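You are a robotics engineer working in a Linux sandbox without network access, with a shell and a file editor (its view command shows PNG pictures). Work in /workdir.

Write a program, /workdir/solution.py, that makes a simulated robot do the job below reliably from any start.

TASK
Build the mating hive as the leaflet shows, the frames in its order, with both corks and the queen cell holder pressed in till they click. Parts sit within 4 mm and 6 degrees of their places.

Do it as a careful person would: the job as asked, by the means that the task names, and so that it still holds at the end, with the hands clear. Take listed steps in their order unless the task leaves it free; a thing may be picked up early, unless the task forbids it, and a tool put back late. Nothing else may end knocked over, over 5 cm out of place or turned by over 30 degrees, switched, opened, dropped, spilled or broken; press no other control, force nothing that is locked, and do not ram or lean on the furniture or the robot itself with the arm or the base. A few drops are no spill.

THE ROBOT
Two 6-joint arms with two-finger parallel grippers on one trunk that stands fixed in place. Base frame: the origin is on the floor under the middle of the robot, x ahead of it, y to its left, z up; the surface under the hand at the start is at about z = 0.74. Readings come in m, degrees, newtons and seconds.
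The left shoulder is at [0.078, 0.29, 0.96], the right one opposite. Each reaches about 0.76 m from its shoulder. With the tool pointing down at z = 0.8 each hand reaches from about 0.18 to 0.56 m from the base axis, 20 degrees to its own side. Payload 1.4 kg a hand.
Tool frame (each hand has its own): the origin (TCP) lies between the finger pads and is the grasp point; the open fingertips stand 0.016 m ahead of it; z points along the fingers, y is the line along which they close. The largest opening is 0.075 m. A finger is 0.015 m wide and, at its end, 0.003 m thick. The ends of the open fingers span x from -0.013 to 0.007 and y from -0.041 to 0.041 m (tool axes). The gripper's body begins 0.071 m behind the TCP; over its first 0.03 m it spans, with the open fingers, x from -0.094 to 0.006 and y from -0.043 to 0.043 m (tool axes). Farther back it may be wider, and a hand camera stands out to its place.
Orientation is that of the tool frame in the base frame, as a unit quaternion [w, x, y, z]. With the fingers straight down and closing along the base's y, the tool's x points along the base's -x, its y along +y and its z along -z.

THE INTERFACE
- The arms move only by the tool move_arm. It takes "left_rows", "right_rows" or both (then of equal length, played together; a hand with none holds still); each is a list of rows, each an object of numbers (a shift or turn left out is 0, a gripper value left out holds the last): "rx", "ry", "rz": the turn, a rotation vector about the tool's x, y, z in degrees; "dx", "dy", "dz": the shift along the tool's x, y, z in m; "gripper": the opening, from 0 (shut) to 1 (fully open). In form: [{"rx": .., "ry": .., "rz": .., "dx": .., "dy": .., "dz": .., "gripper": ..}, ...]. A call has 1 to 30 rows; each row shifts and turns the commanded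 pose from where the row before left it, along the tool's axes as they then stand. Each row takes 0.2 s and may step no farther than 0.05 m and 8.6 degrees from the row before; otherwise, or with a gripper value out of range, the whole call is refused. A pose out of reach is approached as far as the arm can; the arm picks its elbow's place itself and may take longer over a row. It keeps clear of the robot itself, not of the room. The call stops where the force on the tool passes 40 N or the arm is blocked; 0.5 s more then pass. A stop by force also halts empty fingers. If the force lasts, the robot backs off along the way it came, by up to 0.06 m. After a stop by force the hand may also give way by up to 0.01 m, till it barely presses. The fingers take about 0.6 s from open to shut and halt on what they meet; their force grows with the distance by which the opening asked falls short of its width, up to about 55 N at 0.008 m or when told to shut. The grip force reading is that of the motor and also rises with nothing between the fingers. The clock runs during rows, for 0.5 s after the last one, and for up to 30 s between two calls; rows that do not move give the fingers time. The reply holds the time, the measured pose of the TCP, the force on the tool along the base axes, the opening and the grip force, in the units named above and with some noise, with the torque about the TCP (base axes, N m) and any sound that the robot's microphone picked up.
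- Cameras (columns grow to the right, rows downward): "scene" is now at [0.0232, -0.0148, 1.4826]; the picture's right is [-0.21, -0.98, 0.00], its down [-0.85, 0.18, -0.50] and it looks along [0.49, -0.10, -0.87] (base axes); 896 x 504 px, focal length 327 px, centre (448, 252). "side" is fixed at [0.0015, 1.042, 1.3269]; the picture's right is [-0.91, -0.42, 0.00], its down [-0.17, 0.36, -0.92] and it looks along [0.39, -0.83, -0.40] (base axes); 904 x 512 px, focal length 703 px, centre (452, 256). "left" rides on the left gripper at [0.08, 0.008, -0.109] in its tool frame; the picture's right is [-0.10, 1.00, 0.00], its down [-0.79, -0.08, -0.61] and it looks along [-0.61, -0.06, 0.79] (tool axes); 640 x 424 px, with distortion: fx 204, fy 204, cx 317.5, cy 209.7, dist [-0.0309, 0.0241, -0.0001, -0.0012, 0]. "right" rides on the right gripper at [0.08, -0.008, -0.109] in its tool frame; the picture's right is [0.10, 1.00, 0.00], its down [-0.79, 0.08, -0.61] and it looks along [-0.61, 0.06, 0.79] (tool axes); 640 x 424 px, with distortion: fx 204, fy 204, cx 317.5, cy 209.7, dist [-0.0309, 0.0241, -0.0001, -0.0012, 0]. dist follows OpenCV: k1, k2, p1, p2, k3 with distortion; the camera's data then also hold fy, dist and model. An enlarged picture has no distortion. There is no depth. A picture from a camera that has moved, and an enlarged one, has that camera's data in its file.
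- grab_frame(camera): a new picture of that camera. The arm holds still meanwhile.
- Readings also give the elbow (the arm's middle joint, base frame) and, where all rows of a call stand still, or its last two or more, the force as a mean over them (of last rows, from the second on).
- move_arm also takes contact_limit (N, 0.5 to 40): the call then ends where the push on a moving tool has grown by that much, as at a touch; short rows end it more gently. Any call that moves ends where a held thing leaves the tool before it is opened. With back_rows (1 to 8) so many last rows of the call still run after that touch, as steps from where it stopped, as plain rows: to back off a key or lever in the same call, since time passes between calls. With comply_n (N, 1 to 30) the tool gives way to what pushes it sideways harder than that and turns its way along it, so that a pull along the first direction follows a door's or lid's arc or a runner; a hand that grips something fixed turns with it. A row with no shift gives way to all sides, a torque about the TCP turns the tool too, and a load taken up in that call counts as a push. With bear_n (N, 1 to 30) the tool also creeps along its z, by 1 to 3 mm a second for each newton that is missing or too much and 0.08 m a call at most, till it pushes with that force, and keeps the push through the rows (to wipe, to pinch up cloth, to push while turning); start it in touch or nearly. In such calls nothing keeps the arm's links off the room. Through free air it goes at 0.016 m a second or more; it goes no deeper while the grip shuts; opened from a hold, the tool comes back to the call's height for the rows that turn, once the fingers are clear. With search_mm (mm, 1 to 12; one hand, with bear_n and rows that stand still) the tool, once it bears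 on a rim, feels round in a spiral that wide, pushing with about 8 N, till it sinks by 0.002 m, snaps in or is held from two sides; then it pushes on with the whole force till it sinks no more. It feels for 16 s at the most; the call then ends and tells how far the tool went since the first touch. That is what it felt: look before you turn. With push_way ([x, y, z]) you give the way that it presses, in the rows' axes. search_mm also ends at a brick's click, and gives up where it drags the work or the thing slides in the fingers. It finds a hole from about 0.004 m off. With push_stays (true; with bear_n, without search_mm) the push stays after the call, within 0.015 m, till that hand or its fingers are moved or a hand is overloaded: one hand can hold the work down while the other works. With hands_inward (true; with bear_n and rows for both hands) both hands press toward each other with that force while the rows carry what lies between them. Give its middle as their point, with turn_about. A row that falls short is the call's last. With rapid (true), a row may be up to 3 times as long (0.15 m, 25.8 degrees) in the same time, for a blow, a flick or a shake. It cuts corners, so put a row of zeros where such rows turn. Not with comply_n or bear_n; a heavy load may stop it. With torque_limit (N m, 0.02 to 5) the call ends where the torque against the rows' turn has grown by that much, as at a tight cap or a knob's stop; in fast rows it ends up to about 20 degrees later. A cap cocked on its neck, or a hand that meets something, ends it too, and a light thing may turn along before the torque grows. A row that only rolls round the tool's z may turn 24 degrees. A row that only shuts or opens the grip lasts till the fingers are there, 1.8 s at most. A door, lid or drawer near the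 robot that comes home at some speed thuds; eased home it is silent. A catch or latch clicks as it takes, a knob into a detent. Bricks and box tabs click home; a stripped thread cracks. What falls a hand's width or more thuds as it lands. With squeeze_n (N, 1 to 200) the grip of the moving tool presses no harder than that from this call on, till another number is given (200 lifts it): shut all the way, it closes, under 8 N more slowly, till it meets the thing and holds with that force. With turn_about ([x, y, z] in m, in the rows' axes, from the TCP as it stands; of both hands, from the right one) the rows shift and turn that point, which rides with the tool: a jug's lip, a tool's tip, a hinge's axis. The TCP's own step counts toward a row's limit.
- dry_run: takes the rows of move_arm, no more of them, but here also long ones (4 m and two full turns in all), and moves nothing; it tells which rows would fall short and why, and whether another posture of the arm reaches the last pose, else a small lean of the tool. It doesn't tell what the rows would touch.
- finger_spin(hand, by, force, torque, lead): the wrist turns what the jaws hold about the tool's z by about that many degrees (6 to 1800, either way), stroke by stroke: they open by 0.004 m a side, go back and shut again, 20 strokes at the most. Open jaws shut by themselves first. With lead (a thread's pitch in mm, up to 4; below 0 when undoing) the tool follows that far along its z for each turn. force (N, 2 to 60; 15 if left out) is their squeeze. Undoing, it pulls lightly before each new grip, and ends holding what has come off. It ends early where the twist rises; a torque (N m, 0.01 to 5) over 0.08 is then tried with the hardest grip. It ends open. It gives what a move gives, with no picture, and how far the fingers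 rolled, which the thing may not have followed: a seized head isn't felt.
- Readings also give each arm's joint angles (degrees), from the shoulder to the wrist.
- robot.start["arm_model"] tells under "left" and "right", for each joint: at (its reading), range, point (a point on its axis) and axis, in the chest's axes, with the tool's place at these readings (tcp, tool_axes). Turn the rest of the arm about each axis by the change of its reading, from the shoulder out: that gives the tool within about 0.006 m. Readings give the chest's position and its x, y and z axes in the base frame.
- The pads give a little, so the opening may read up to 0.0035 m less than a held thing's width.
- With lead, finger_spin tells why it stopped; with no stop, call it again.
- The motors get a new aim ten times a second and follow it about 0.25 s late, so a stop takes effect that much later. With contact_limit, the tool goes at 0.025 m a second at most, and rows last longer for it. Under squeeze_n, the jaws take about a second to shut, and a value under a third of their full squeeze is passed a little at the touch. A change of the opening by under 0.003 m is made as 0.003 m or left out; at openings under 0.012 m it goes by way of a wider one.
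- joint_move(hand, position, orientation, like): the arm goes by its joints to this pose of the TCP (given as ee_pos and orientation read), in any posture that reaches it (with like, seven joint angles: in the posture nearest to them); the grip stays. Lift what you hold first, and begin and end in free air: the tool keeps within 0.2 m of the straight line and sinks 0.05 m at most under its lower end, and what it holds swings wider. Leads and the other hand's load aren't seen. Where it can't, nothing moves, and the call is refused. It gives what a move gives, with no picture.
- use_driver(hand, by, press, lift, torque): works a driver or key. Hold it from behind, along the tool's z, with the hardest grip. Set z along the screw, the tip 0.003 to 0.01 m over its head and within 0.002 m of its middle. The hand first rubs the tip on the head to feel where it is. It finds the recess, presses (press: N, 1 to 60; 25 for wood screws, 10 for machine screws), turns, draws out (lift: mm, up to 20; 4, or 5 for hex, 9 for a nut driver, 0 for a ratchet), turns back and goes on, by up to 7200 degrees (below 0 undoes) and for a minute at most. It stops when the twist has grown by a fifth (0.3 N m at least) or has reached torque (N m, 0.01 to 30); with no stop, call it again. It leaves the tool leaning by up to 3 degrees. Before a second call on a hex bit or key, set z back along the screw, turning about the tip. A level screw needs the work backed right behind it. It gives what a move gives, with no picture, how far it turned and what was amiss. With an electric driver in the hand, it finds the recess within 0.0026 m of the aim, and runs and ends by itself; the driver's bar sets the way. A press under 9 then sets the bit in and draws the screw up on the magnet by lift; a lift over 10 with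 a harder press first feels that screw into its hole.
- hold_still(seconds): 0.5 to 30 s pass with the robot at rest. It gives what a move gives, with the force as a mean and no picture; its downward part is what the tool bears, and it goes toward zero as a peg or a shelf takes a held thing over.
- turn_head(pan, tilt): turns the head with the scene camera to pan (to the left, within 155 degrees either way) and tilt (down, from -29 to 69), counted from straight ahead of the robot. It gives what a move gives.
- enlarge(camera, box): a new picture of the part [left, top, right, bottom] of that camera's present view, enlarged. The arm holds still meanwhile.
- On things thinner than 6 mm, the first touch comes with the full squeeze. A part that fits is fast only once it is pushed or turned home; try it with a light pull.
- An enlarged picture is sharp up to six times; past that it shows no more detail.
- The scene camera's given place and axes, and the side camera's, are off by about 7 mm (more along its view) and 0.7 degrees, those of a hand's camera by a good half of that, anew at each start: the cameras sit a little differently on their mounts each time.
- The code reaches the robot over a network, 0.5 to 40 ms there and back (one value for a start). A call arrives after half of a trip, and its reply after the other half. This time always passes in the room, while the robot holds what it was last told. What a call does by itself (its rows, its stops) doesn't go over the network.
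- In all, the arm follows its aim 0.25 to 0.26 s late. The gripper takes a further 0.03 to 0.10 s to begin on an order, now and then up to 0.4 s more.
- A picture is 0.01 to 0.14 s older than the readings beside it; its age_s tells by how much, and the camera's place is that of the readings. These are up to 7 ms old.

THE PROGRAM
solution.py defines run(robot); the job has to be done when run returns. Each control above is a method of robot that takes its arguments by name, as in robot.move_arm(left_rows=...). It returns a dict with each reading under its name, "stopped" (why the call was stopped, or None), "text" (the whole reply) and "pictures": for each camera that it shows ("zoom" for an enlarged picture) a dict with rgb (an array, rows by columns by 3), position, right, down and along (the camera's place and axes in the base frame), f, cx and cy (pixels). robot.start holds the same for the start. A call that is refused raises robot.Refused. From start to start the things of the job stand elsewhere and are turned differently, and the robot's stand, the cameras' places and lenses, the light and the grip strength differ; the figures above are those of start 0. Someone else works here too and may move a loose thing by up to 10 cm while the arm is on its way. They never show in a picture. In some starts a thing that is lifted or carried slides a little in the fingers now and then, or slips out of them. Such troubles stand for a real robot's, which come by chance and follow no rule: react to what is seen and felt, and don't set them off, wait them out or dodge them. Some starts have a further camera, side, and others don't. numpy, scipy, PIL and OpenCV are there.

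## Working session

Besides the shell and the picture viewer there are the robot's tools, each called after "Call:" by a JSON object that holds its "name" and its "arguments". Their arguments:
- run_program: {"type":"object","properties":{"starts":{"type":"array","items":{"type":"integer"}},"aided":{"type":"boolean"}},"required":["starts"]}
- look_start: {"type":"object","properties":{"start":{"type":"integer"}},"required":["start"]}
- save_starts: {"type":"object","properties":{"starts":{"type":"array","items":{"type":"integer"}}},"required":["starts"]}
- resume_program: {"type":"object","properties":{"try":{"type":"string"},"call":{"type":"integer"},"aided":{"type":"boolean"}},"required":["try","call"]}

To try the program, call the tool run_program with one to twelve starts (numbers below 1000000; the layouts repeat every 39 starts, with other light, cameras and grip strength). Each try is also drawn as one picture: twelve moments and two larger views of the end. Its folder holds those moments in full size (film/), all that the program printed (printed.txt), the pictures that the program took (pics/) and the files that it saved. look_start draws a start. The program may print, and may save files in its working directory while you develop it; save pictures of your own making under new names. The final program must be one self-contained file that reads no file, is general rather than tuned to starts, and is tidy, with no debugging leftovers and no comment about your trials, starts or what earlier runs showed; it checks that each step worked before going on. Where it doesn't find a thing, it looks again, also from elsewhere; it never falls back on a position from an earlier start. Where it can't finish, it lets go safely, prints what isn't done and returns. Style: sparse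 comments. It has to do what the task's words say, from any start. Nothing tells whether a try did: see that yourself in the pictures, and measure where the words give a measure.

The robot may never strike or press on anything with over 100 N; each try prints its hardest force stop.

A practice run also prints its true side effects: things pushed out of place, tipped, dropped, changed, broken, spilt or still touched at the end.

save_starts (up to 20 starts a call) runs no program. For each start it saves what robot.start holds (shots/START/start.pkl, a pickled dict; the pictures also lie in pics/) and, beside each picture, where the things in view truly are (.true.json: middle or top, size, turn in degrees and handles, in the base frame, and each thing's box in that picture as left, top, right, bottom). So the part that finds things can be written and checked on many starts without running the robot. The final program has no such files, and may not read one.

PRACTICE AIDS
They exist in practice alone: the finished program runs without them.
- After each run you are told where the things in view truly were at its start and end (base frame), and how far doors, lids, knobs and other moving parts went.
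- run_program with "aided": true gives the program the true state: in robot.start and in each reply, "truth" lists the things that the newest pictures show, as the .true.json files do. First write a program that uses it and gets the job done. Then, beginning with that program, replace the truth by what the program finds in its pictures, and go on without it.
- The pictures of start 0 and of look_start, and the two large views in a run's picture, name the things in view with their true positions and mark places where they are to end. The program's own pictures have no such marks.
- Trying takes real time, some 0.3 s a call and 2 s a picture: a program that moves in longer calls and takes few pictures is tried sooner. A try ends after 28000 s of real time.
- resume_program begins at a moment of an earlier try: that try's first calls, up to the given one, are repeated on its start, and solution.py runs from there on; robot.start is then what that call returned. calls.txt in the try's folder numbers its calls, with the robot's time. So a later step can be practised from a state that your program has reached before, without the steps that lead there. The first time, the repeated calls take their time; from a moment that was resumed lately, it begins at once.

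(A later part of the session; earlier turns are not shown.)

```bash
cd /workdir; cat src/h_plan.py
```

```text
# ---------------------------------------------------------------- grips and plans

def round_spots(z, width):
    return [((0, 0, z), (np.cos(a), np.sin(a), 0), width, 8, 0) for a in np.arange(6) * np.pi / 6]


def frame_spots(body):
    return ([((x, 0, z), Y, body, 4.5, abs(x) / 60 + (z - 74) / 6) for x in range(-42, 43, 14) for z in (74, 77.5)]
            + [((56 * s, 0, 74), axis, width, 4.5, 2.5) for s in BOTH for axis, width in ((Y, 10), (Z, 12))])


def end_spots(*across):
    return ([((x, 0, 82), Y, 10, 7, abs(x) / 40) for x in (-32, -16, 0, 16, 32)]
            + [((37 * s, 0, z), Y, 10, 7, 1) for s in BOTH for z in (12, 50)] + [((0, -11.5, z), X, 48, 5, 2) for z in (18, 30)]
            + [((x * s, 0, z), X, width, 7, 2) for s in BOTH for x, z, width in across])


SLIDE_SPOTS = ([((0, -11, 54), X, 13.8, 6, 0), ((0, -11, 54), Z, 16, 6, 0.3), ((0, 0, 31), Z, 62, 5, 1.5)]
               + [((0, 0, z), X, 36, 7, 0.8) for z in (12, 26, 40, 54)]
               + [((x, 0, z), Y, 3, 7, 0.3) for x, z in ((0, 9), (9, 12), (-9, 12), (10, 30), (-10, 30))])

# Where a part can be pinched: the point, the line of closing, the width, the room left beside each finger and a cost.
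SPOTS = {
    'side wall': ([((28 * k, 0, 83), Y, 10, 7, abs(k) * 0.5) for k in range(-3, 4)]
                  + [((28 * k, 0, z), X, 16.4, 3.3, 1.5 + abs(k) * 0.4 + (z - 85) / 3) for k in range(-3, 4) for z in (85, 86.5, 88)]
                  + [((103 * s, 0, 50), Y, 10, 7, 2) for s in BOTH] + [((x, 0, 11), Y, 10, 7, 1) for x in (-50, 0, 50)]),
    'entrance wall': end_spots((30.25, 4, 34.5)), 'vent wall': end_spots((29.25, 27, 36.5)),
    'entrance slide': SLIDE_SPOTS, 'vent slide': SLIDE_SPOTS, 'feeder': frame_spots(20),
    **dict.fromkeys(('honey frame', 'dark frame', 'wax frame', 'dummy'), frame_spots(15)),
    'crown board': [((42 * s, 0, 22), (np.cos(a), np.sin(a), 0), 18, 8, 2 * np.sin(a) ** 2) for s in BOTH for a in np.arange(6) * np.pi / 6],
    'cork': round_spots(14, 24) + [((0, 0, 10.4), Z, 20.8, 8, 1)], 'holder': round_spots(8.5, 21.6),
    'roof': [((x, 0, 62), Y, 20, 9, abs(x) / 30) for x in range(-60, 61, 20)],
}
# Where a thing can be pinched only to drag it.
HANDLES = {'roof': [((x * s, 0, 62), Y, 20, 9, 0) for x in (100, 135) for s in BOTH],
           'hive': [((123 * s, 55 * t, z), X, 26, 9, z / 30) for s in BOTH for t in BOTH for z in (65, 90, 114)]}
WEIGHT = {'side wall': 1.0, 'entrance wall': 0.5, 'vent wall': 0.5, 'crown board': 0.9, 'roof': 2.0, **dict.fromkeys(BAR_PAINT, 0.4)}
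SMALL = ('entrance slide', 'vent slide', 'cork', 'holder')
STAND_OFF = 35


class Holds:
    """Ways to hold a part: tool poses in its frame, widths, openings that clear it, costs, and the poses before the fingers shut."""

    def __init__(self, G, width, opening, cost, A=None):
        self.G, self.width, self.opening, self.cost = np.asarray(G), np.asarray(width), np.asarray(opening), np.asarray(cost, float)
        self.A = self.G if A is None else np.asarray(A)

    def __len__(self):
        return len(self.cost)

    def __getitem__(self, i):
        return Holds(self.G[i], self.width[i], self.opening[i], self.cost[i], self.A[i])

    def askew(self):
        return Holds(self.A, self.width, self.opening, self.cost)

    def plus(self, cost):
        """Those that stay possible with an added cost, the cheapest first."""
        total = self.cost + cost
        return Holds(self.G, self.width, self.opening, total, self.A)[np.argsort(total)[:np.isfinite(total).sum()]]


def pinch(point, axis):
    return tool_pose(np.array(point) * MM, -Z if axis[2] == 0 else Y, np.array(axis))


@functools.cache
def grips(name, dragging=False):
    shape, rows = SHAPES[name], []
    for point, axis, width, room, cost in SPOTS.get(name, []) + HANDLES.get(name, []) * dragging:
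        first = pinch(point, axis)
        manners = [(4, room, 0), (8.5, room, 0.4), (12, room, 0.7)] + [(13.5, 3.5, 2)] * (name in SMALL)
        for flip, angle, (depth, room, fine) in itertools.product((0, 180), range(0, 360, 15), manners):
            rows.append((first @ turn(Y, angle) @ turn(Z, flip) @ at(0, 0, -depth), width * MM, (width + 2 * room) * MM, cost + fine))
    holds = Holds(*zip(*rows))
    pts = np.hstack([FINE.at(holds.G, holds.width + 3 * MM), FINE.at(holds.G, holds.opening), FINE.at(holds.G @ at(0, 0, -15), holds.opening)])
    near = np.all((pts > shape.low - MM) & (pts < shape.high + MM), -1)
    hit = np.zeros(near.shape, bool)
    hit[near] = np.min([s.depth(pts[near]) for s in shape.hard], 0) < 0.9 * MM
    return holds[~hit.any(1)]


@functools.cache
def rough_grips(name):
    """The grips, and others that are askew to the part, so that it turns as the fingers shut."""
    rng, pts, true = np.random.default_rng(0), SHAPES[name].pts, grips(name)
    rows = list(zip(true.G, true.width, true.opening, true.cost, true.G))
    if name not in SMALL:
        for (G, width, opening, cost, _), lean in itertools.product(list(rows), (-7, -3.5, 3.5, 7)):
            rows.append((G, width, opening + 2 * MM, cost + abs(lean) / 3, G @ at(0, 0, 4) @ turn(X, lean) @ at(0, 0, -4)))
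    for k in rng.integers(len(SPOTS[name]), size=16000 * (name in SMALL)):
        point, axis, width, _, cost = SPOTS[name][k]
        angle, twist, lean, depth = rng.uniform((0, -45, -25, 4), (360, 45, 25, 13))
        G = pinch(point, axis) @ turn(Y, angle) @ turn(Z, twist + 180 * rng.integers(2)) @ turn(X, lean) @ at(0, 0, -depth)
        x, y, z = carry(inv(G), pts).T / MM
        within = (z < 18) & (x < 8) & (x > z - 25)
        y, skew = y[within], np.hypot(twist, lean)
        if len(y) and np.ptp(y) < min(width + 3 + 0.6 * skew, 63) and not (name == 'holder' and pts[within, 2].min() < -9 * MM):
            G = G @ at(0, (y.min() + y.max()) / 2)
            rows.append((G, width * MM, min(np.ptp(y) + 13, 75) * MM, cost + 1 + (skew / 22) ** 2 + depth / 10, G))
    return Holds(*zip(*rows))


@functools.cache
def pushes(name):
    """Poses of the shut fingers with their tips on the top of a part."""
    return Holds(*zip(*[(pose(Z * SHAPES[name].high[2], turn(Z, yaw) @ turn(Y, 180 + lean)) @ at(0, 0, -16), 0, 0, abs(lean) / 5)
                        for yaw in range(0, 360, 15) for lean in (-30, -20, -10, 0, 10, 20, 30)]))


@functools.cache
def outline(name):
    return dots(SHAPES[name], 12, 0)[0]


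@functools.cache
def stations():
    """Poses in mid air at which a part may pass from hand to hand."""
    rng = np.random.default_rng(0)
    n = 3000
    S = np.tile(np.eye(4), (n, 1, 1))
    lean = Rotation.from_rotvec(rng.standard_normal((n, 3)) * rng.choice([0.15, 0.5, 2], (n, 1)))
    S[:, :3, :3] = (lean * Rotation.from_rotvec(np.outer(rng.uniform(0, 2 * np.pi, n), Z))).as_matrix()
    S[:, :3, 3] = rng.uniform((0.28, -0.12, 0.92), (0.48, 0.12, 1.08), (n, 3))
    return S


class Plan:
    """The next thing to do with a part: the hold to take on it, and then where to bring it."""

    def __init__(self, cost=np.inf, chain=None, hold=None, kind=None, S=None, taker=None, take=None, end=None):
        self.cost, self.chain, self.hold, self.kind, self.S, self.taker, self.take = cost, chain, hold, kind, S, taker, take
        self.end, self.then = end, None


def cheapest(plans):
    return min(plans, key=lambda p: p.cost, default=Plan())


def some_of(holds, count):
    """A mixed choice of the better holds."""
    return holds[np.argsort(holds.cost + RNG.uniform(0, 2, len(holds)))[:count]]


class Planner:
    """Finds a way to bring a part to one of its places, directly, from hand to hand or by way of the table."""

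    def __init__(self, chains, room, name, places, way_in, top):
        self.chains, self.room, self.name, self.places, self.way_in, self.top = chains, room, name, np.array(places), way_in, top

    def strain(self, chain, holds, S, way):
        """The joints along a way and at the stand-off, and the cost of reach and weight, for pairs of holds and poses."""
        T = S @ holds.G
        Ts = np.stack([T, T @ at(0, 0, -STAND_OFF / 2), T @ at(0, 0, -STAND_OFF)] + [pose(d) @ T for d in way], 1)
        q, room = chain.solve(Ts)
        q, room = q.reshape(len(T), -1, 6), room.reshape(len(T), -1).min(1)
        lever = (S[:, :3, :3] @ (SHAPES[self.name].centre - holds.G[:, :3, 3])[..., None])[..., 0]
        twist = np.abs(np.sum(np.cross(lever, Z) * T[:, :3, 1], 1)) * WEIGHT.get(self.name, 0)
        cost = 0.25 * (16 - room).clip(0) ** 2 / 12 + twist / 0.03 + 1.2 * (1 + T[:, 2, 2])
        return q, np.where((room > 3) & (np.abs(q - q[:, :1]).max((1, 2)) < 60), cost, np.inf)

    def rate(self, chain, holds, poses, way):
        """The cost of each hold (rows) on the part at each pose (columns)."""
        i, j = np.indices((len(holds), len(poses))).reshape(2, -1)
        if not len(i):
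            return np.zeros((len(holds), len(poses)))
        q, cost = self.strain(chain, holds[i], poses[j], way)
        for grade, fine in ((0, np.inf), (1, 1.0)):
            left = np.flatnonzero(np.isfinite(cost))
            for k in range(q.shape[1]):
                good = self.room.clear(chain, q[left, k], (holds.opening if k < 3 else holds.width)[i[left]], grade)
                cost[left[~good]] += fine
                left = left[good]
        left = np.flatnonzero(np.isfinite(cost))
        T = poses[j[left]] @ holds.G[i[left]]
        cost[left] += 2.0 * ~self.room.shows(eyes_of(T @ at(0, 0, -STAND_OFF)), T[:, :3, 3])
        return cost.reshape(len(holds), -1)

    def direct(self, chain, holds):
        cost = holds.cost[:, None] + self.rate(chain, holds, self.places, self.way_in)
        if not len(holds):
            return Plan()
        i, j = np.unravel_index(cost.argmin(), cost.shape)
        return Plan(cost[i, j], chain, holds[i], 'place', self.places[j])

    def hand_over(self, giver, gives, taker, takes, enough=5):
        marks = np.array([(0, 0, 5), (-44, 0, -100), (-44, 0, -140), (75, 0, -120), (-45, 0, -50)]) * MM, np.array([7, 48, 34, 24, 26]) * MM
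        gives, takes = some_of(gives, 500), some_of(takes, 800)
        i, j = np.nonzero(apart(placed(gives.G, marks[0])[:, None], marks[1], placed(takes.G, marks[0])[None], marks[1]) > 0)
        plans = []
        for k in np.argsort(gives.cost[i] + takes.cost[j])[:1500]:
            give, take = gives[i[k]], takes[j[k]]
            for hull, share in ((COARSE, 0.15), (FINE, 0.3)):
                a, b = [hull.at([h.G, h.G @ at(0, 0, -22)], h.opening).reshape(-1, 3) for h in (give, take)]
                spare = apart(a, np.tile(share * hull.size, 2), b, np.tile(share * hull.size, 2)) / MM
                if spare < 2:
                    break
            else:
                plans.append(self.meet(giver, give, taker, take))
                plans[-1].cost += max(0, 10 - spare) / 4
                if sum(np.isfinite(p.cost) for p in plans) >= enough or len(plans) > 10 * enough:
                    break
        return cheapest(plans)

    def meet(self, giver, give, taker, take):
        S = stations() @ pose(-SHAPES[self.name].centre)
        qs, cost = [], 4 + give.cost + take.cost + (1 - S[:, 2, 2]) * WEIGHT.get(self.name, 0)
        for chain, hold in ((giver, give), (taker, take)):
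            q, c = self.strain(chain, hold[None], S, ())
            qs.append(q)
            cost = cost + 0.5 * c
        k = np.argsort(cost)[:30]
        k = k[np.isfinite(cost[k])]
        for chain, hold, q in zip((giver, taker), (give, take), qs):
            k = k[self.room.clear(chain, q[k, 0], hold.opening, 3, carry(inv(hold.G), outline(self.name)))]
            k = k[self.room.clear(chain, q[k, 2], hold.opening, 3)]
        if len(k):
            (a, ra), (b, rb) = balls(giver, qs[0][k, 0], give.opening), balls(taker, qs[1][k, 0], take.opening)
            k = k[np.minimum(apart(a[:, :13], ra[:13], b, rb), apart(a, ra, b[:, :13], rb[:13])) > 0.03]
        return Plan(cost[k[0]], giver, give, 'hand over', S[k[0]], taker, take) if len(k) else Plan()

    def by_table(self, starts, ends, rest, later=None):
        """A spot to set the part down at, from which it is easily taken with one of the end holds, also in a later room."""
        taker, up = later or self, [0.03 * Z]
        S = np.array([pose((*RNG.uniform((0.245, -0.55), (0.55, 0.45)), TABLE_Z), turn(Z, RNG.uniform(0, 360))) @ rest for _ in range(5000)])
        for some in (outline(self.name)[::10], outline(self.name)):
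            pts = placed(S, some)
            S = S[self.room.bare(pts) & taker.room.bare(pts) & np.all(pts[..., :2] @ self.top[:, :2].T + self.top[:, 2] < 0, (1, 2))]
        S = S[np.argsort(np.abs(S[:, 1, 3] + 0.05) + RNG.uniform(0, 0.5, len(S)))[:400]]
        starts, ends = [{c: some_of(h, n) for c, h in some.items()} for some, n in ((starts, 30), (ends, 250 if later else 40))]
        before = {c: h.cost[:, None] + self.rate(c, h, S, up) for c, h in starts.items()}
        usable = np.flatnonzero(np.any([np.isfinite(cost).any(0) for cost in before.values()], 0))[:120]
        ease = np.zeros((2, len(S)))
        ease[:, usable] = [np.exp(-h.cost[:, None] - taker.rate(c, h, S[usable], up)).sum(0) for c, h in ends.items()]
        after = -np.log(ease + 0.01).sum(0) if later else 1 - np.log(ease.sum(0) + 1e-99)
        after[ease.sum(0) == 0] = np.inf
        plans = []
        for chain, cost in before.items():
            if cost.size:
                i, j = np.unravel_index((cost + after).argmin(), cost.shape)
                plans.append(Plan(5 + 2 * ('wall' in self.name) + cost[i, j] + after[j], chain, starts[chain][i], 'set down', S[j]))
        return cheapest(plans)

    def aside(self, starts, T, later):
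        """A plan to set the part down, as it lies at T, where it is easy to take."""
        rest = lying(SHAPES[self.name], T[2, :3])
        ends = later.ends() if self.name in PRESSED else dict.fromkeys(self.chains, grips(self.name))
        return self.by_table(starts, {c: h[h.G[:, :3, 2] @ rest[2, :3] < -0.4] for c, h in ends.items()}, rest, later)

    def ends(self):
        every = grips(self.name)
        return {c: every.plus(self.rate(c, every, self.places, self.way_in).min(1)) for c in self.chains}

    def picks(self, T, way_out, every=None):
        every = every or grips(self.name)
        return {c: every.plus(self.rate(c, every.askew(), T[None], way_out)[:, 0]) for c in self.chains}

    def hardship(self, poses):
        """How hard the part is to take at each pose; beyond reach it keeps rising."""
        every = grips(self.name, True)
        holds = every[every.G[:, :3, 2] @ poses[0, 2, :3] < -0.3]
        holds = holds[np.random.default_rng(0).permutation(len(holds))[:250]]
        spare = np.max([[c.solve(S @ holds.G)[1].max() for S in poses] for c in self.chains], 0)
        far = 120 * (np.min([np.linalg.norm(poses[:, :3, 3] - arm_base(c.hand), axis=1) for c in self.chains], 0) - 0.55).clip(0)
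        cost = 30 - spare.clip(max=15) / 4
        best = np.argsort(cost + far, kind='stable')[:120]
        for c in self.chains:
            cost[best] = np.minimum(cost[best], (holds.cost[:, None] + self.rate(c, holds, poses[best], [0.03 * Z])).min(0))
        return cost + far

    def plan(self, starts):
        """The best plan that begins with one of these holds, listed by arm."""
        best = cheapest(self.direct(c, h[:150]) for c, h in starts.items())
        least = min((h.cost[0] for h in starts.values() if len(h)), default=np.inf)
        if best.cost <= least + 5:
            return best
        every, ends = grips(self.name), self.ends()
        other = dict(zip(self.chains, self.chains[::-1]))
        plans = [best]
        if 'slide' not in self.name:
            plans.append(self.by_table(starts, ends, rests(self.name)[0][0].T))
        if self.name not in PRESSED and (self.name not in ('crown board', 'roof') or not np.isfinite(cheapest(plans).cost)):
            plans += [self.hand_over(c, h, other[c], ends[other[c]]) for c, h in starts.items()]
        if not np.isfinite(cheapest(plans).cost):
            for c, holds in starts.items():
                plans += self.there_and_back(c, holds, other[c], every, ends[c])
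        best = cheapest(plans)
        last = best.then or best
        if last.kind == 'hand over':
            last.then = self.direct(last.taker, last.take[None])
        return best

    def there_and_back(self, chain, holds, helper, every, ends):
        plans = []
        order = np.argsort(every.cost + RNG.uniform(0, 1.5, len(every)))
        for k in order[:60 if len(holds) and len(ends) else 0]:
            first = self.hand_over(chain, holds[:40], helper, every[[k]], 1)
            if np.isfinite(first.cost):
                first.then = self.hand_over(helper, every[[k]], chain, ends[:60], 1)
                first.cost += first.then.cost
                plans += [first] * int(np.isfinite(first.cost))
            if len(plans) > 3:
                break
        return plans


class Slider(Planner):
    """Finds a way to drag or push a thing over the table."""

    def __init__(self, chains, world, thing):
        super().__init__(chains, world.room([thing]), thing.name, [], [], world.top())
        self.thing, self.whole = thing, world.room()

    def moved(self, shifts, angles):
        S = np.tile(self.thing.T, (len(angles), 1, 1))
        R, centre = Rotation.from_rotvec(np.outer(angles, Z)).as_matrix(), self.thing.centre
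        S[:, :3, :3], S[:, :3, 3] = R @ S[0, :3, :3], centre + shifts + R @ (S[0, :3, 3] - centre)
        return S

    def risk(self, S):
        """The cost of running the thing into others or near the table's edge."""
        height = self.room.height[tuple(self.room.cell(placed(S, outline(self.name))).T)].T
        crowded = np.mean((height > 0) - 0.8 * (height > 5000), 1)
        over = np.max(S[:, :2, 3] @ self.top[:, :2].T + self.top[:, 2], 1) + 0.3 * self.thing.shape.radius
        return 60 * crowded + 200 * over.clip(0)

    def drag(self, chain, judge):
        holds = some_of(self.picks(self.thing.T, [], grips(self.name, True))[chain], 16)
        if not len(holds):
            return Plan()
        shifts = RNG.normal(0, 0.035, (900, 3)) * RNG.choice([1, 2], (900, 1)) * (1, 1, 0) - 0.03 * X
        angles = RNG.normal(0, 1, 900) * RNG.choice([0, 0.06, 0.35], 900)
        S, half = self.moved(shifts, angles), self.moved(shifts / 2, angles / 2)
        cost = holds.cost[:, None] + 0.2 * (self.rate(chain, holds, S, []) + self.rate(chain, holds, half, []))
        total = 0.2 * cost.min(0) + np.maximum(self.risk(S), self.risk(half)) + 10 * np.linalg.norm(shifts, axis=1) + np.abs(angles)
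        k = np.flatnonzero(np.isfinite(total))
        total[k] += judge(S[k]) if len(k) else 0
        k = total.argmin()
        hold = holds[cost[:, k].argmin()]
        return Plan(total[k], chain, hold, 'drag', S[k], end=S[k] @ hold.G)

    def push(self, chain, judge):
        thing, n = self.thing, 1500
        high, blur = (5, 2) if self.name in SMALL else (10, 6)
        solid = Room([thing]).height > 10 * high
        soft = cv2.GaussianBlur(solid.astype(np.float32), (0, 0), blur)
        rim = np.argwhere(~solid & (soft > 0.4))
        rim = rim[np.linalg.norm(rim * MM + Room.LOW - arm_base(chain.hand)[:2], axis=1) < 0.72]
        if not len(rim):
            return Plan()
        rim = RNG.choice(rim, n)
        inward = np.dstack(np.gradient(soft))[tuple(rim.T)] @ (1, 1j)
        inward /= np.abs(inward)
        touch, way = (rim * MM + Room.LOW) @ (1, 1j), inward * np.exp(1j * RNG.uniform(-0.6, 0.6, n))

        # Plane vectors are complex numbers here. The thing slides and turns under a tip that doesn't slip.
        spread, wanted = 0.8 * thing.shape.radius, RNG.uniform(0.015, 0.13, n)
        shift, angle, travel = np.zeros(n, complex), np.zeros(n), np.zeros(n)
        for _ in range(65):
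            lever = 1j * (touch - complex(*thing.centre[:2])) * np.exp(1j * angle) / spread
            force = way - lever * (lever * way.conj()).real / (1 + np.abs(lever) ** 2)
            step = 2 * MM * (travel < wanted) * (np.abs(np.angle(force / inward / np.exp(1j * angle))) < 0.6)
            shift, angle, travel = shift + force * step, angle + (lever * force.conj()).real / spread * step, travel + step
        shift, touch, inward, way = [np.column_stack([c.real, c.imag, np.zeros(n)]) for c in (shift, touch, inward, way)]
        S = self.moved(shift, angle)
        cost = np.where(travel > 0.01, self.risk(S) + 10 * travel + judge(S), np.inf)
        for k in np.argsort(cost)[:np.isfinite(cost).sum()]:
            for spare in np.array((7, 12, 17))[:1 if self.name in SMALL else 3] * MM:
                d = way[k] * (travel[k] + spare)
                T = self.poke(chain, touch[k] - spare * way[k] + Z * (TABLE_Z + (high + 1) * MM), d)
                if T is not None:
                    return Plan(cost[k], chain, Holds(inv(thing.T) @ T, 0, 0, 0), 'push', S[k], end=shifted(T, d))
        return Plan()

    def poke(self, chain, tip, d):
        """A pose of the shut fingers with their tip at a point, from which they can travel by d."""
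        lean = np.cross(unit(tip - arm_base(chain.hand)), Z) * RNG.uniform(-0.3, 1.1, (250, 1)) + RNG.normal(0, 0.3, (250, 3))
        T = np.tile(np.eye(4), (250, 1, 1))
        T[:, :3, :3] = (Rotation.from_rotvec(lean) * Rotation.from_rotvec(np.outer(RNG.uniform(0, 2 * np.pi, 250), Z))).as_matrix() * (-1, 1, -1)
        T[:, :3, 3], back = tip - 0.016 * T[:, :3, 2], -0.01 * unit(d)
        for shift, room, grade in ((0 * d, self.whole, 0), (d, self.room, 0), (d / 2, self.room, 0), (back, self.whole, 0), (back + 0.04 * Z, self.whole, 1)):
            q, spare = chain.solve(pose(shift) @ T)
            T = T[spare > 4][room.clear(chain, q[spare > 4], 0, grade)]
            if not len(T):
                return None
        return T[T[:, 2, 2].argmin()]

    def best(self, hardship, gain):
        """The best way that makes the thing less hard to deal with, by gain at least."""
        def judge(S):
            hard = hardship(S)
            return np.where(hard < hardship(self.thing.T[None])[0] - gain, hard, np.inf)

        plan = cheapest(self.drag(chain, judge) for chain in self.chains)
        return plan if np.isfinite(plan.cost) else cheapest(self.push(chain, judge) for chain in self.chains)
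```

```bash
cd /workdir; cat src/a_kin.py src/b_solid.py src/c_shapes.py
```

```text
"""Builds the mating hive: finds the parts by fitting their shapes to the pictures and sets them in by sight and feel."""
import contextlib
import functools
import itertools

import cv2
import numpy as np
from scipy import ndimage
from scipy.optimize import linear_sum_assignment
from scipy.spatial import ConvexHull
from scipy.spatial.transform import Rotation

MM = 1e-3
X, Y, Z = np.eye(3)
HANDS = ('left', 'right')
SIDE = {'left': 1.0, 'right': -1.0}
RNG = np.random.default_rng(0)


# ---------------------------------------------------------------- poses

def unit(v):
    v = np.asarray(v, float)
    return v / max(np.linalg.norm(v), 1e-12)


def rot(vec):
    return cv2.Rodrigues(np.asarray(vec, float).reshape(3, 1))[0]


def rotvec(R):
    return Rotation.from_matrix(R[:3, :3]).as_rotvec()


def pose(p=(0, 0, 0), R=None):
    T = np.eye(4)
    T[:3, 3] = p
    if R is not None:
        T[:3, :3] = R[:3, :3]
    return T


def at(x=0.0, y=0.0, z=0.0):
    """A shift given in millimetres."""
    return pose((x * MM, y * MM, z * MM))


def turn(axis, degrees):
    return pose(R=rot(unit(axis) * np.radians(degrees)))


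def inv(T):
    return pose(-T[:3, :3].T @ T[:3, 3], T[:3, :3].T)


def carry(T, pts):
    return np.asarray(pts) @ T[:3, :3].T + T[:3, 3]


def shifted(T, d):
    return pose(T[:3, 3] + d, T)


def yaw_of(T):
    return np.degrees(np.arctan2(T[1, 0], T[0, 0]))


def gap(A, B):
    """Distance (m) and angle (degrees) between two poses."""
    c = (np.sum(A[:3, :3] * B[:3, :3]) - 1) / 2
    return np.linalg.norm(A[:3, 3] - B[:3, 3]), np.degrees(np.arccos(np.clip(c, -1, 1)))


def blend(A, B, s):
    return pose(A[:3, 3] * (1 - s) + B[:3, 3] * s, A[:3, :3] @ rot(s * rotvec(inv(A) @ B)))


def tool_pose(p, z, y):
    z = unit(z)
    y = unit(y - z * np.dot(y, z))
    return pose(p, np.column_stack([np.cross(y, z), y, z]))


# ---------------------------------------------------------------- arms

UPPER, FORE, BEND, LINK = 0.264, 0.25224, np.radians(13.76), 0.074
WRIST = np.array([0.044, 0.0, 0.1663])
SHOULDER_Z = 0.96
Q_LOW = np.array([-148.0, -88, 2, -88, 2, -118])
Q_HIGH = np.array([173.0, 118, 175, 88, 178, 118])


def arm_base(hand):
    return np.array([0.06, 0.3 * SIDE[hand], SHOULDER_Z])


def arm_chain(hand, q):
    """Tool poses and the joints' points and axes for joint angles q (n by 6, degrees)."""
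    a = np.radians(np.atleast_2d(q))
    m = SIDE[hand]
    az = -m * a[:, 0]
    e = np.stack([np.cos(az), np.sin(az), 0 * az], 1)
    s = np.stack([-np.sin(az), np.cos(az), 0 * az], 1)

    def lean(t):
        return e * np.sin(t)[:, None] + Z * np.cos(t)[:, None]

    shoulder = arm_base(hand) + 0.02 * e
    elbow = shoulder + UPPER * lean(a[:, 1])
    pitch = elbow + FORE * lean(a[:, 1] + a[:, 2] - BEND)
    link = lean(a[:, 1] + a[:, 2] + a[:, 3])
    wrist = pitch + LINK * link
    swing = (m * (a[:, 4] - np.pi / 2))[:, None]
    z = link * np.cos(swing) + s * np.sin(swing)
    y0 = s * np.cos(swing) - link * np.sin(swing)
    x0 = np.cross(y0, z)
    roll = (-m * a[:, 5])[:, None]
    x = x0 * np.cos(roll) + y0 * np.sin(roll)
    T = np.tile(np.eye(4), (len(a), 1, 1))
    T[:, :3, 0], T[:, :3, 1], T[:, :3, 2] = x, np.cross(z, x), z
    T[:, :3, 3] = wrist + T[:, :3, :3] @ WRIST
    points = np.stack([arm_base(hand) + 0 * e, shoulder, elbow, pitch, wrist, wrist], 1)
    axes = np.stack([-m * Z + 0 * e, s, s, s, -m * x0, -m * z], 1)
    return T, points, axes


def arm_solve(hand, T):
    """Joint angles for tool poses T (n by 4 by 4), and the reach that is left (mm)."""
    T = np.asarray(T).reshape(-1, 4, 4)
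    m = SIDE[hand]
    w = T[:, :3, 3] - T[:, :3, :3] @ WRIST - arm_base(hand)
    az = np.arctan2(w[:, 1], w[:, 0])
    e = np.stack([np.cos(az), np.sin(az), 0 * az], 1)
    s = np.stack([-np.sin(az), np.cos(az), 0 * az], 1)
    z = T[:, :3, 2]
    swing = np.arcsin(np.clip(np.sum(z * s, 1), -1, 1))
    total = np.arctan2(np.sum(z * e, 1), z[:, 2]) % (2 * np.pi)
    link = e * np.sin(total)[:, None] + Z * np.cos(total)[:, None]
    r = np.hypot(w[:, 0], w[:, 1]) - 0.02 - LINK * np.sin(total)
    h = w[:, 2] - LINK * np.cos(total)
    span = np.hypot(r, h)
    bend = np.arccos(np.clip((span ** 2 - UPPER ** 2 - FORE ** 2) / (2 * UPPER * FORE), -1, 1))
    q2 = np.arctan2(r, h) - np.arctan2(FORE * np.sin(bend), UPPER + FORE * np.cos(bend))
    y0 = s * np.cos(swing)[:, None] - link * np.sin(swing)[:, None]
    x = T[:, :3, 0]
    roll = np.arctan2(np.sum(x * y0, 1), np.sum(x * np.cross(y0, z), 1))
    q = np.degrees(np.stack([-m * az, q2, bend + BEND, total - q2 - bend - BEND, m * swing + np.pi / 2, -m * roll], 1))
    return q, (UPPER + FORE - span) / MM


class Chain:
    """An arm's kinematics, with what pictures have shown of its errors: joint offsets, joint play, a shift and a drift."""

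    SPREAD = np.repeat([2.2, 0.4, 0.008, 0.0015], [6, 6, 3, 3])
    FADES = np.repeat([False, True, False, True], [6, 6, 3, 3])

    def __init__(self, hand):
        self.hand = hand
        self.error, self.doubt = np.zeros(18), np.diag(self.SPREAD ** 2)

    @property
    def offset(self):
        return self.error[:6] + self.error[6:12]

    @property
    def shift(self):
        return self.error[12:15] + self.error[15:]

    def forward(self, q):
        """True tool poses and joint points for joint readings."""
        T, points, _ = arm_chain(self.hand, q + self.offset)
        T[:, :3, 3] += self.shift
        return T, points + self.shift

    def solve(self, T):
        """Joint readings for true tool poses, and the room left to the limits (below 0: out of reach)."""
        q, spare = arm_solve(self.hand, pose(-self.shift) @ np.asarray(T))
        q = q - self.offset
        bend = np.radians(q[:, 2]) - BEND
        stretch = np.sign(bend) * (1 - np.cos(bend / 2)) * (UPPER + FORE) / MM
        return q, np.min([np.minimum(q - Q_LOW, Q_HIGH - q).min(1), spare + 2, stretch], 0)

    def effect(self, q):
        """How the errors shift and turn the tool."""
        T, points, axes = [a[0] for a in arm_chain(self.hand, q + self.offset)]
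        J = np.radians(np.hstack([np.cross(axes, T[:3, 3] - points), axes]).T)
        return np.hstack([J, J, np.eye(6, 3), np.eye(6, 3)])

    def travel(self, degrees):
        keep = np.where(self.FADES, np.exp(-degrees / 60), 1)
        self.error = keep * self.error
        self.doubt = self.doubt * np.outer(keep, keep) + np.diag(self.SPREAD ** 2 * (1 - keep ** 2 + 0.04 * self.FADES))

    def ways(self, q):
        H = self.effect(q)
        return np.linalg.cholesky(H @ self.doubt @ H.T)

    def learn(self, q, T, doubt):
        """Takes in that the tool is truly at T, give or take doubt."""
        H = self.effect(q)
        K = self.doubt @ H.T @ np.linalg.inv(H @ self.doubt @ H.T)
        for _ in range(3):
            now = self.forward(q)[0][0]
            self.error = self.error + K @ np.r_[T[:3, 3] - now[:3, 3], rotvec(T @ inv(now))]
        self.doubt = self.doubt - K @ H @ self.doubt + K @ doubt @ K.T


# ---------------------------------------------------------------- shapes (millimetres)

# Brightness, red and yellow of each paint against the table top: facing up, and facing sideways.
PAINT = {
    'table': (0, 0, 0, 0, 0, 0), 'oak': (.19, .07, .18, -.46, .21, .29), 'pine': (.36, -.07, .06, -.25, .06, .17),
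    'white': (.58, -.18, -.18, .1, -.11, -.04), 'paper': (.45, -.15, -.14, .15, -.13, -.08),
    'yellow': (.38, -.1, .3, -.12, .08, .63), 'green': (.16, -.53, -.12, -.42, -.48, .02),
    'red': (.19, .42, .13, -.26, .53, .22), 'scarlet': (.15, .52, .15, -.3, .85, .38),
    'blue': (.25, -.51, -.55, -.45, -.45, -.56), 'slate': (.03, -.3, -.3, -.5, -.23, -.24),
    'ridge': (.01, .23, .16, -.66, .28, .17), 'steel': (.22, -.16, -.13, 0, .01, .13), 'cork': (.3, 0, .15, -.4, .14, .23),
    'knob': (.06, .11, .2, -.5, .21, .29), 'orange': (.28, .12, .36, -.25, .42, .52), 'cell': (.36, -.05, .22, 0, .06, .3),
    'wax': (0, .05, .34, -.45, .02, .21), 'comb': (-.35, .25, .14, -.78, .04, .03), 'hole': (-.43, .03, .08, -.43, .03, .08),
    'black': (-.6, -.19, -.2, -.7, -.17, -.18), 'any': (.3, 0, 0, -.2, 0, 0),
}
PAINTS = list(PAINT)
TONES = np.array(list(PAINT.values())).reshape(-1, 2, 3)


class Solid:
    """A convex piece: its corners, face planes and edges."""

    def __init__(self, corners, paint, smooth=False):
        self.corners = np.asarray(corners, float) * MM
        self.paint = PAINTS.index(paint)
        hull = ConvexHull(self.corners)
        planes, face = [], []
        for eq in hull.equations:
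            same = [i for i, p in enumerate(planes) if p[:3] @ eq[:3] > 0.9999]
            face.append(same[0] if same else len(planes))
            if not same:
                planes.append(eq)
        self.planes = np.array(planes)
        self.edges = []
        for i, (tri, near) in enumerate(zip(hull.simplices, hull.neighbors)):
            for k in range(3):
                if near[k] > i and face[near[k]] != face[i]:
                    n1, n2 = self.planes[face[i], :3], self.planes[face[near[k]], :3]
                    self.edges.append((tri[k - 1], tri[k - 2], n1, n2, smooth and n1 @ n2 > 0.9))

    def depth(self, pts):
        """Signed distance of points from the nearest face (below 0: inside)."""
        return (pts @ self.planes[:, :3].T + self.planes[:, 3]).max(-1)


def block(xs, ys, zs, paint):
    xs, ys = [(-v / 2, v / 2) if np.isscalar(v) else v for v in (xs, ys)]
    return Solid(list(itertools.product(xs, ys, zs)), paint)


def slab(outline, ys, paint):
    """An outline in x and z, drawn out along y."""
    ys = (-ys / 2, ys / 2) if np.isscalar(ys) else ys
    return Solid([(x, y, z) for x, z in outline for y in ys], paint)


def beam(outline, xs, paint):
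    """An outline in y and z, drawn out along x."""
    return Solid([(x, y, z) for y, z in outline for x in xs], paint)


def peg(x, y, rings, paint):
    """A turned piece given by (diameter, z) rings."""
    t = np.arange(24) * np.pi / 12
    return Solid([(x + d / 2 * np.cos(a), y + d / 2 * np.sin(a), z) for d, z in rings for a in t], paint, True)


def bore(x, z, across, thick):
    """A hole through a plate that stands along x and z."""
    t = np.arange(12) * np.pi / 6
    return slab(np.c_[x + across / 2 * np.cos(t), z + across / 2 * np.sin(t)], thick + 0.1, 'hole')


class Shape:
    """Convex pieces, with points along the edges that a picture can show."""

    def __init__(self, solids, marks=()):
        self.solids = list(solids) + list(marks)
        self.hard = list(solids)
        self.corners = np.vstack([s.corners for s in self.solids])
        self.first = np.cumsum([0] + [len(s.corners) for s in self.solids])
        ends, share, facts = [], [], []
        for s, first in zip(self.solids, self.first):
            for a, b, n1, n2, smooth in s.edges:
                n = int(np.linalg.norm(s.corners[a] - s.corners[b]) / MM + 0.7)
                for k in range(n):
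                    ends.append((first + a, first + b))
                    share.append((k + 0.5) / n)
                    facts.append((*n1, *n2, smooth))
        ends, share, facts = np.array(ends), np.array(share)[:, None], np.array(facts)
        a, b = self.corners[ends[:, 0]], self.corners[ends[:, 1]]
        pts, n1, n2 = a + share * (b - a), facts[:, :3], facts[:, 3:6]
        buried = np.zeros((3, len(pts)), bool)
        for k, d in enumerate((n1 + n2, n1 - n2, n2 - n1)):
            for s in self.solids:
                buried[k] |= s.depth(pts + 0.1 * MM * d) < -1e-7
        keep = ~buried[0] & (np.abs(np.sum(n1 * n2, 1)) > 0.1) | ~buried.all(0)
        self.ends, self.share = ends[keep], share[keep]
        self.pts, self.n1, self.n2, self.smooth = pts[keep], n1[keep], n2[keep], facts[keep, 6] > 0
        self.dirs = ((b - a) / np.linalg.norm(b - a, axis=1)[:, None])[keep]
        self.rank = (np.arange(len(self.pts)) * 0.6180339887) % 1
        self.low, self.high = self.corners.min(0), self.corners.max(0)
        self.centre = (self.low + self.high) / 2
        self.radius = np.linalg.norm(self.high - self.low) / 2


class Thing:
    """A shape at a pose; base is the fixture that it sits in, if any, and home tells that it is at its place in the hive."""

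    def __init__(self, name, shape, T=None):
        self.name, self.shape, self.T = name, shape, T
        self.base, self.sure, self.home = None, True, False

    @property
    def centre(self):
        return carry(self.T, self.shape.centre)

    @property
    def corners(self):
        return carry(self.T, self.shape.corners)

    def off(self, T):
        """How far each corner is from where it would be at pose T (mm)."""
        return (self.corners - carry(T, self.shape.corners)) / MM


BOTH = (1, -1)


def span(s, a, b):
    return s * a, s * b


def hive_shape():
    solids = [block(280, 144, (0, 24), 'oak'), block((140, 168), 100, (8, 24), 'yellow')]
    for sx, sy in itertools.product(BOTH, BOTH):
        for xs, ys in (((115, 136), (48, 68)), ((110, 115), (62.6, 68)), ((110, 115), (42, 51.4)),
                       ((115, 119.4), (42, 48)), ((130.6, 136), (42, 48))):
            solids.append(block(span(sx, *xs), span(sy, *ys), (24, 128), 'oak'))
    return Shape(solids)


def board(xs, high, paint):
    """An upright board with a tapered foot."""
    (a, b), rings = xs, ((1.6, 0), (0, 3), (0, high))
    return Solid([(x, y, z) for d, z in rings for x in (a + d, b - d) for y in (d - 5, 5 - d)], paint)


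def side_shape():
    solids = [board((-114, 114), 80, 'white')]
    for k in range(-4, 5):
        a, b = max(28 * k - 8.2, -114), min(28 * k + 8.2, 114)
        solids.append(slab([(a, 80), (b, 80), (b, 89.6), (b - 1.7, 92), (a + 1.7, 92), (a, 89.6)], 10, 'white'))
    return Shape(solids)


def end_shape(paint, half, low, high):
    solids = [block(95, 10, (high, 92), paint)] + ([board((-47.5, 47.5), low, paint)] if low else [])
    for s in BOTH:
        xs = sorted(span(s, half, 47.5))
        solids += [block(xs, 10, (low, high), paint) if low else board(xs, high, paint),
                   block(span(s, 18.8, 24), (-9.6, -5), (0, 36), 'steel'), block(span(s, 14, 24), (-12.4, -9.6), (0, 36), 'steel')]
    return Shape(solids)


def slide_shape(paint, holes):
    plate = slab([(s * x, z) for x, z in ((16, 0), (18, 2), (18, 62)) for s in BOTH], 3, paint)
    return Shape([plate, block(13.8, (-18.5, -1.5), (46, 62), paint)], [bore(*hole, 3) for hole in holes])


def frame_shape(paint, body):
    return Shape([block(span(s, 51, 62), 10, (68, 80), paint) for s in BOTH] + body)


def comb_frame(paint, comb, thick):
    return frame_shape(paint, [block(102, 15, (68, 80), paint), block(88, 14.8, (0, 6), 'pine'), block(76, thick, (6, 68), comb)]
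                       + [block(span(s, 38, 44), 14.8, (6, 68), 'pine') for s in BOTH])


def feeder_shape():
    return frame_shape('green', [block(78, 14, (0, 3), 'green')] + [
        b for s in BOTH for b in (block(span(s, 42, 51), 15, (68, 80), 'green'), block(84, span(s, 7, 10), (0, 80), 'green'),
                                  block(span(s, 39, 42), 14, (0, 80), 'green'))])


def rack_shape():
    solids = [block(128, 296, (0, 6.5), 'pine')]
    for s in BOTH:
        solids += [block(span(s, 52, 62), 296, (67, 80), 'pine')]
        solids += [block(span(s, 52, 62), span(t, 133, 148), (6.5, 67), 'pine') for t in BOTH]
        solids += [block(span(s, 52, 62), (36 * k - 9, 36 * k + 9), (80, 84), 'pine') for k in range(-3, 4)]
    return Shape(solids)


def stand_shape():
    solids = [block(243, (-26.5, 118), (0, 8), 'pine')]
    for s, t in itertools.product(BOTH, BOTH):
        solids += [block((62 * s + 31 * u, 62 * s + 45 * u), span(t, 5.8, 11.8), (8, 30), 'oak') for u in BOTH]
        solids += [block(span(s, 63, 77), (y + 5.8 * t, y + 11.8 * t), (8, 30), 'oak') for y in (50, 98)]
    return Shape(solids)


def tray_shape():
    solids = [block(235, 44, (0, 8), 'pine'), block((-117.5, -67.5), 44, (8, 28), 'pine')]
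    solids += [block((x - 16, x + 16), span(s, 1.8, 9), (8, 32), 'pine') for x in (40.5, 94.5) for s in BOTH]
    return Shape(solids, [peg(-92.5, 0, ((14.2, 27), (14.2, 28.05)), 'hole')])


def crown_shape():
    solids = [block(218, 124, (0, 6), 'pine')]
    for s in BOTH:
        solids += [block(span(s, 109, 130), 82, (0, 6), 'pine'), peg(42 * s, 0, ((13.6, 6), (13.6, 22)), 'knob'),
                   peg(42 * s, 0, ((18, 22), (18, 27)), 'knob')]
    return Shape(solids, [peg(x, 0, ((d, 1), (d, 6.05)), 'hole') for x, d in ((-84, 16), (0, 13.7), (84, 16))])


def roof_shape():
    return Shape([beam([(0, 53), (0, 48), (83 * s, 23), (83 * s, 18)], (-149, 149), 'slate') for s in BOTH]
                 + [block(297, 20, (48, 72), 'ridge'),
                    beam([(-78, 0), (78, 0), (78, 19), (0, 48), (-78, 19)], (-144, 144), 'ridge')])


def cork_shape():
    return Shape([peg(0, 0, ((14, 0), (14, 5.8)), 'cork'), peg(0, 0, ((24, 5.8), (24, 20.8)), 'cork')])


def holder_shape():
    return Shape([peg(0, 0, ((21.6, 0), (21.6, 15.4)), 'orange'), peg(0, 0, ((12, -5.6), (12, 0)), 'orange'),
                  peg(0, 0, ((9.7, -5.6), (8, -18.6), (3, -23)), 'cell')])


def leaflet_shape():
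    return Shape([beam([(0, 4), (1, 3), (146, 267), (145, 268)], (-210, 210), 'paper')])


SHAPES = {
    'hive': hive_shape(), 'rack': rack_shape(), 'stand': stand_shape(), 'tray': tray_shape(), 'leaflet': leaflet_shape(),
    'side wall': side_shape(), 'entrance wall': end_shape('yellow', 13, 0, 8), 'vent wall': end_shape('green', 11, 14, 40),
    'entrance slide': slide_shape('scarlet', [(-6, 5, 7), (6, 5, 7)]), 'feeder': feeder_shape(),
    'vent slide': slide_shape('blue', itertools.product((-7, 0, 7), (18.5, 26.5, 34.5), [3])),
    'honey frame': comb_frame('yellow', 'wax', 18), 'dark frame': comb_frame('red', 'comb', 18),
    'wax frame': comb_frame('white', 'wax', 3),
    'dummy': frame_shape('blue', [block(102, 15, (68, 80), 'blue'), block(88, 8.6, (0, 68), 'blue')]),
    'crown board': crown_shape(), 'cork': cork_shape(), 'holder': holder_shape(), 'roof': roof_shape(),
}
```

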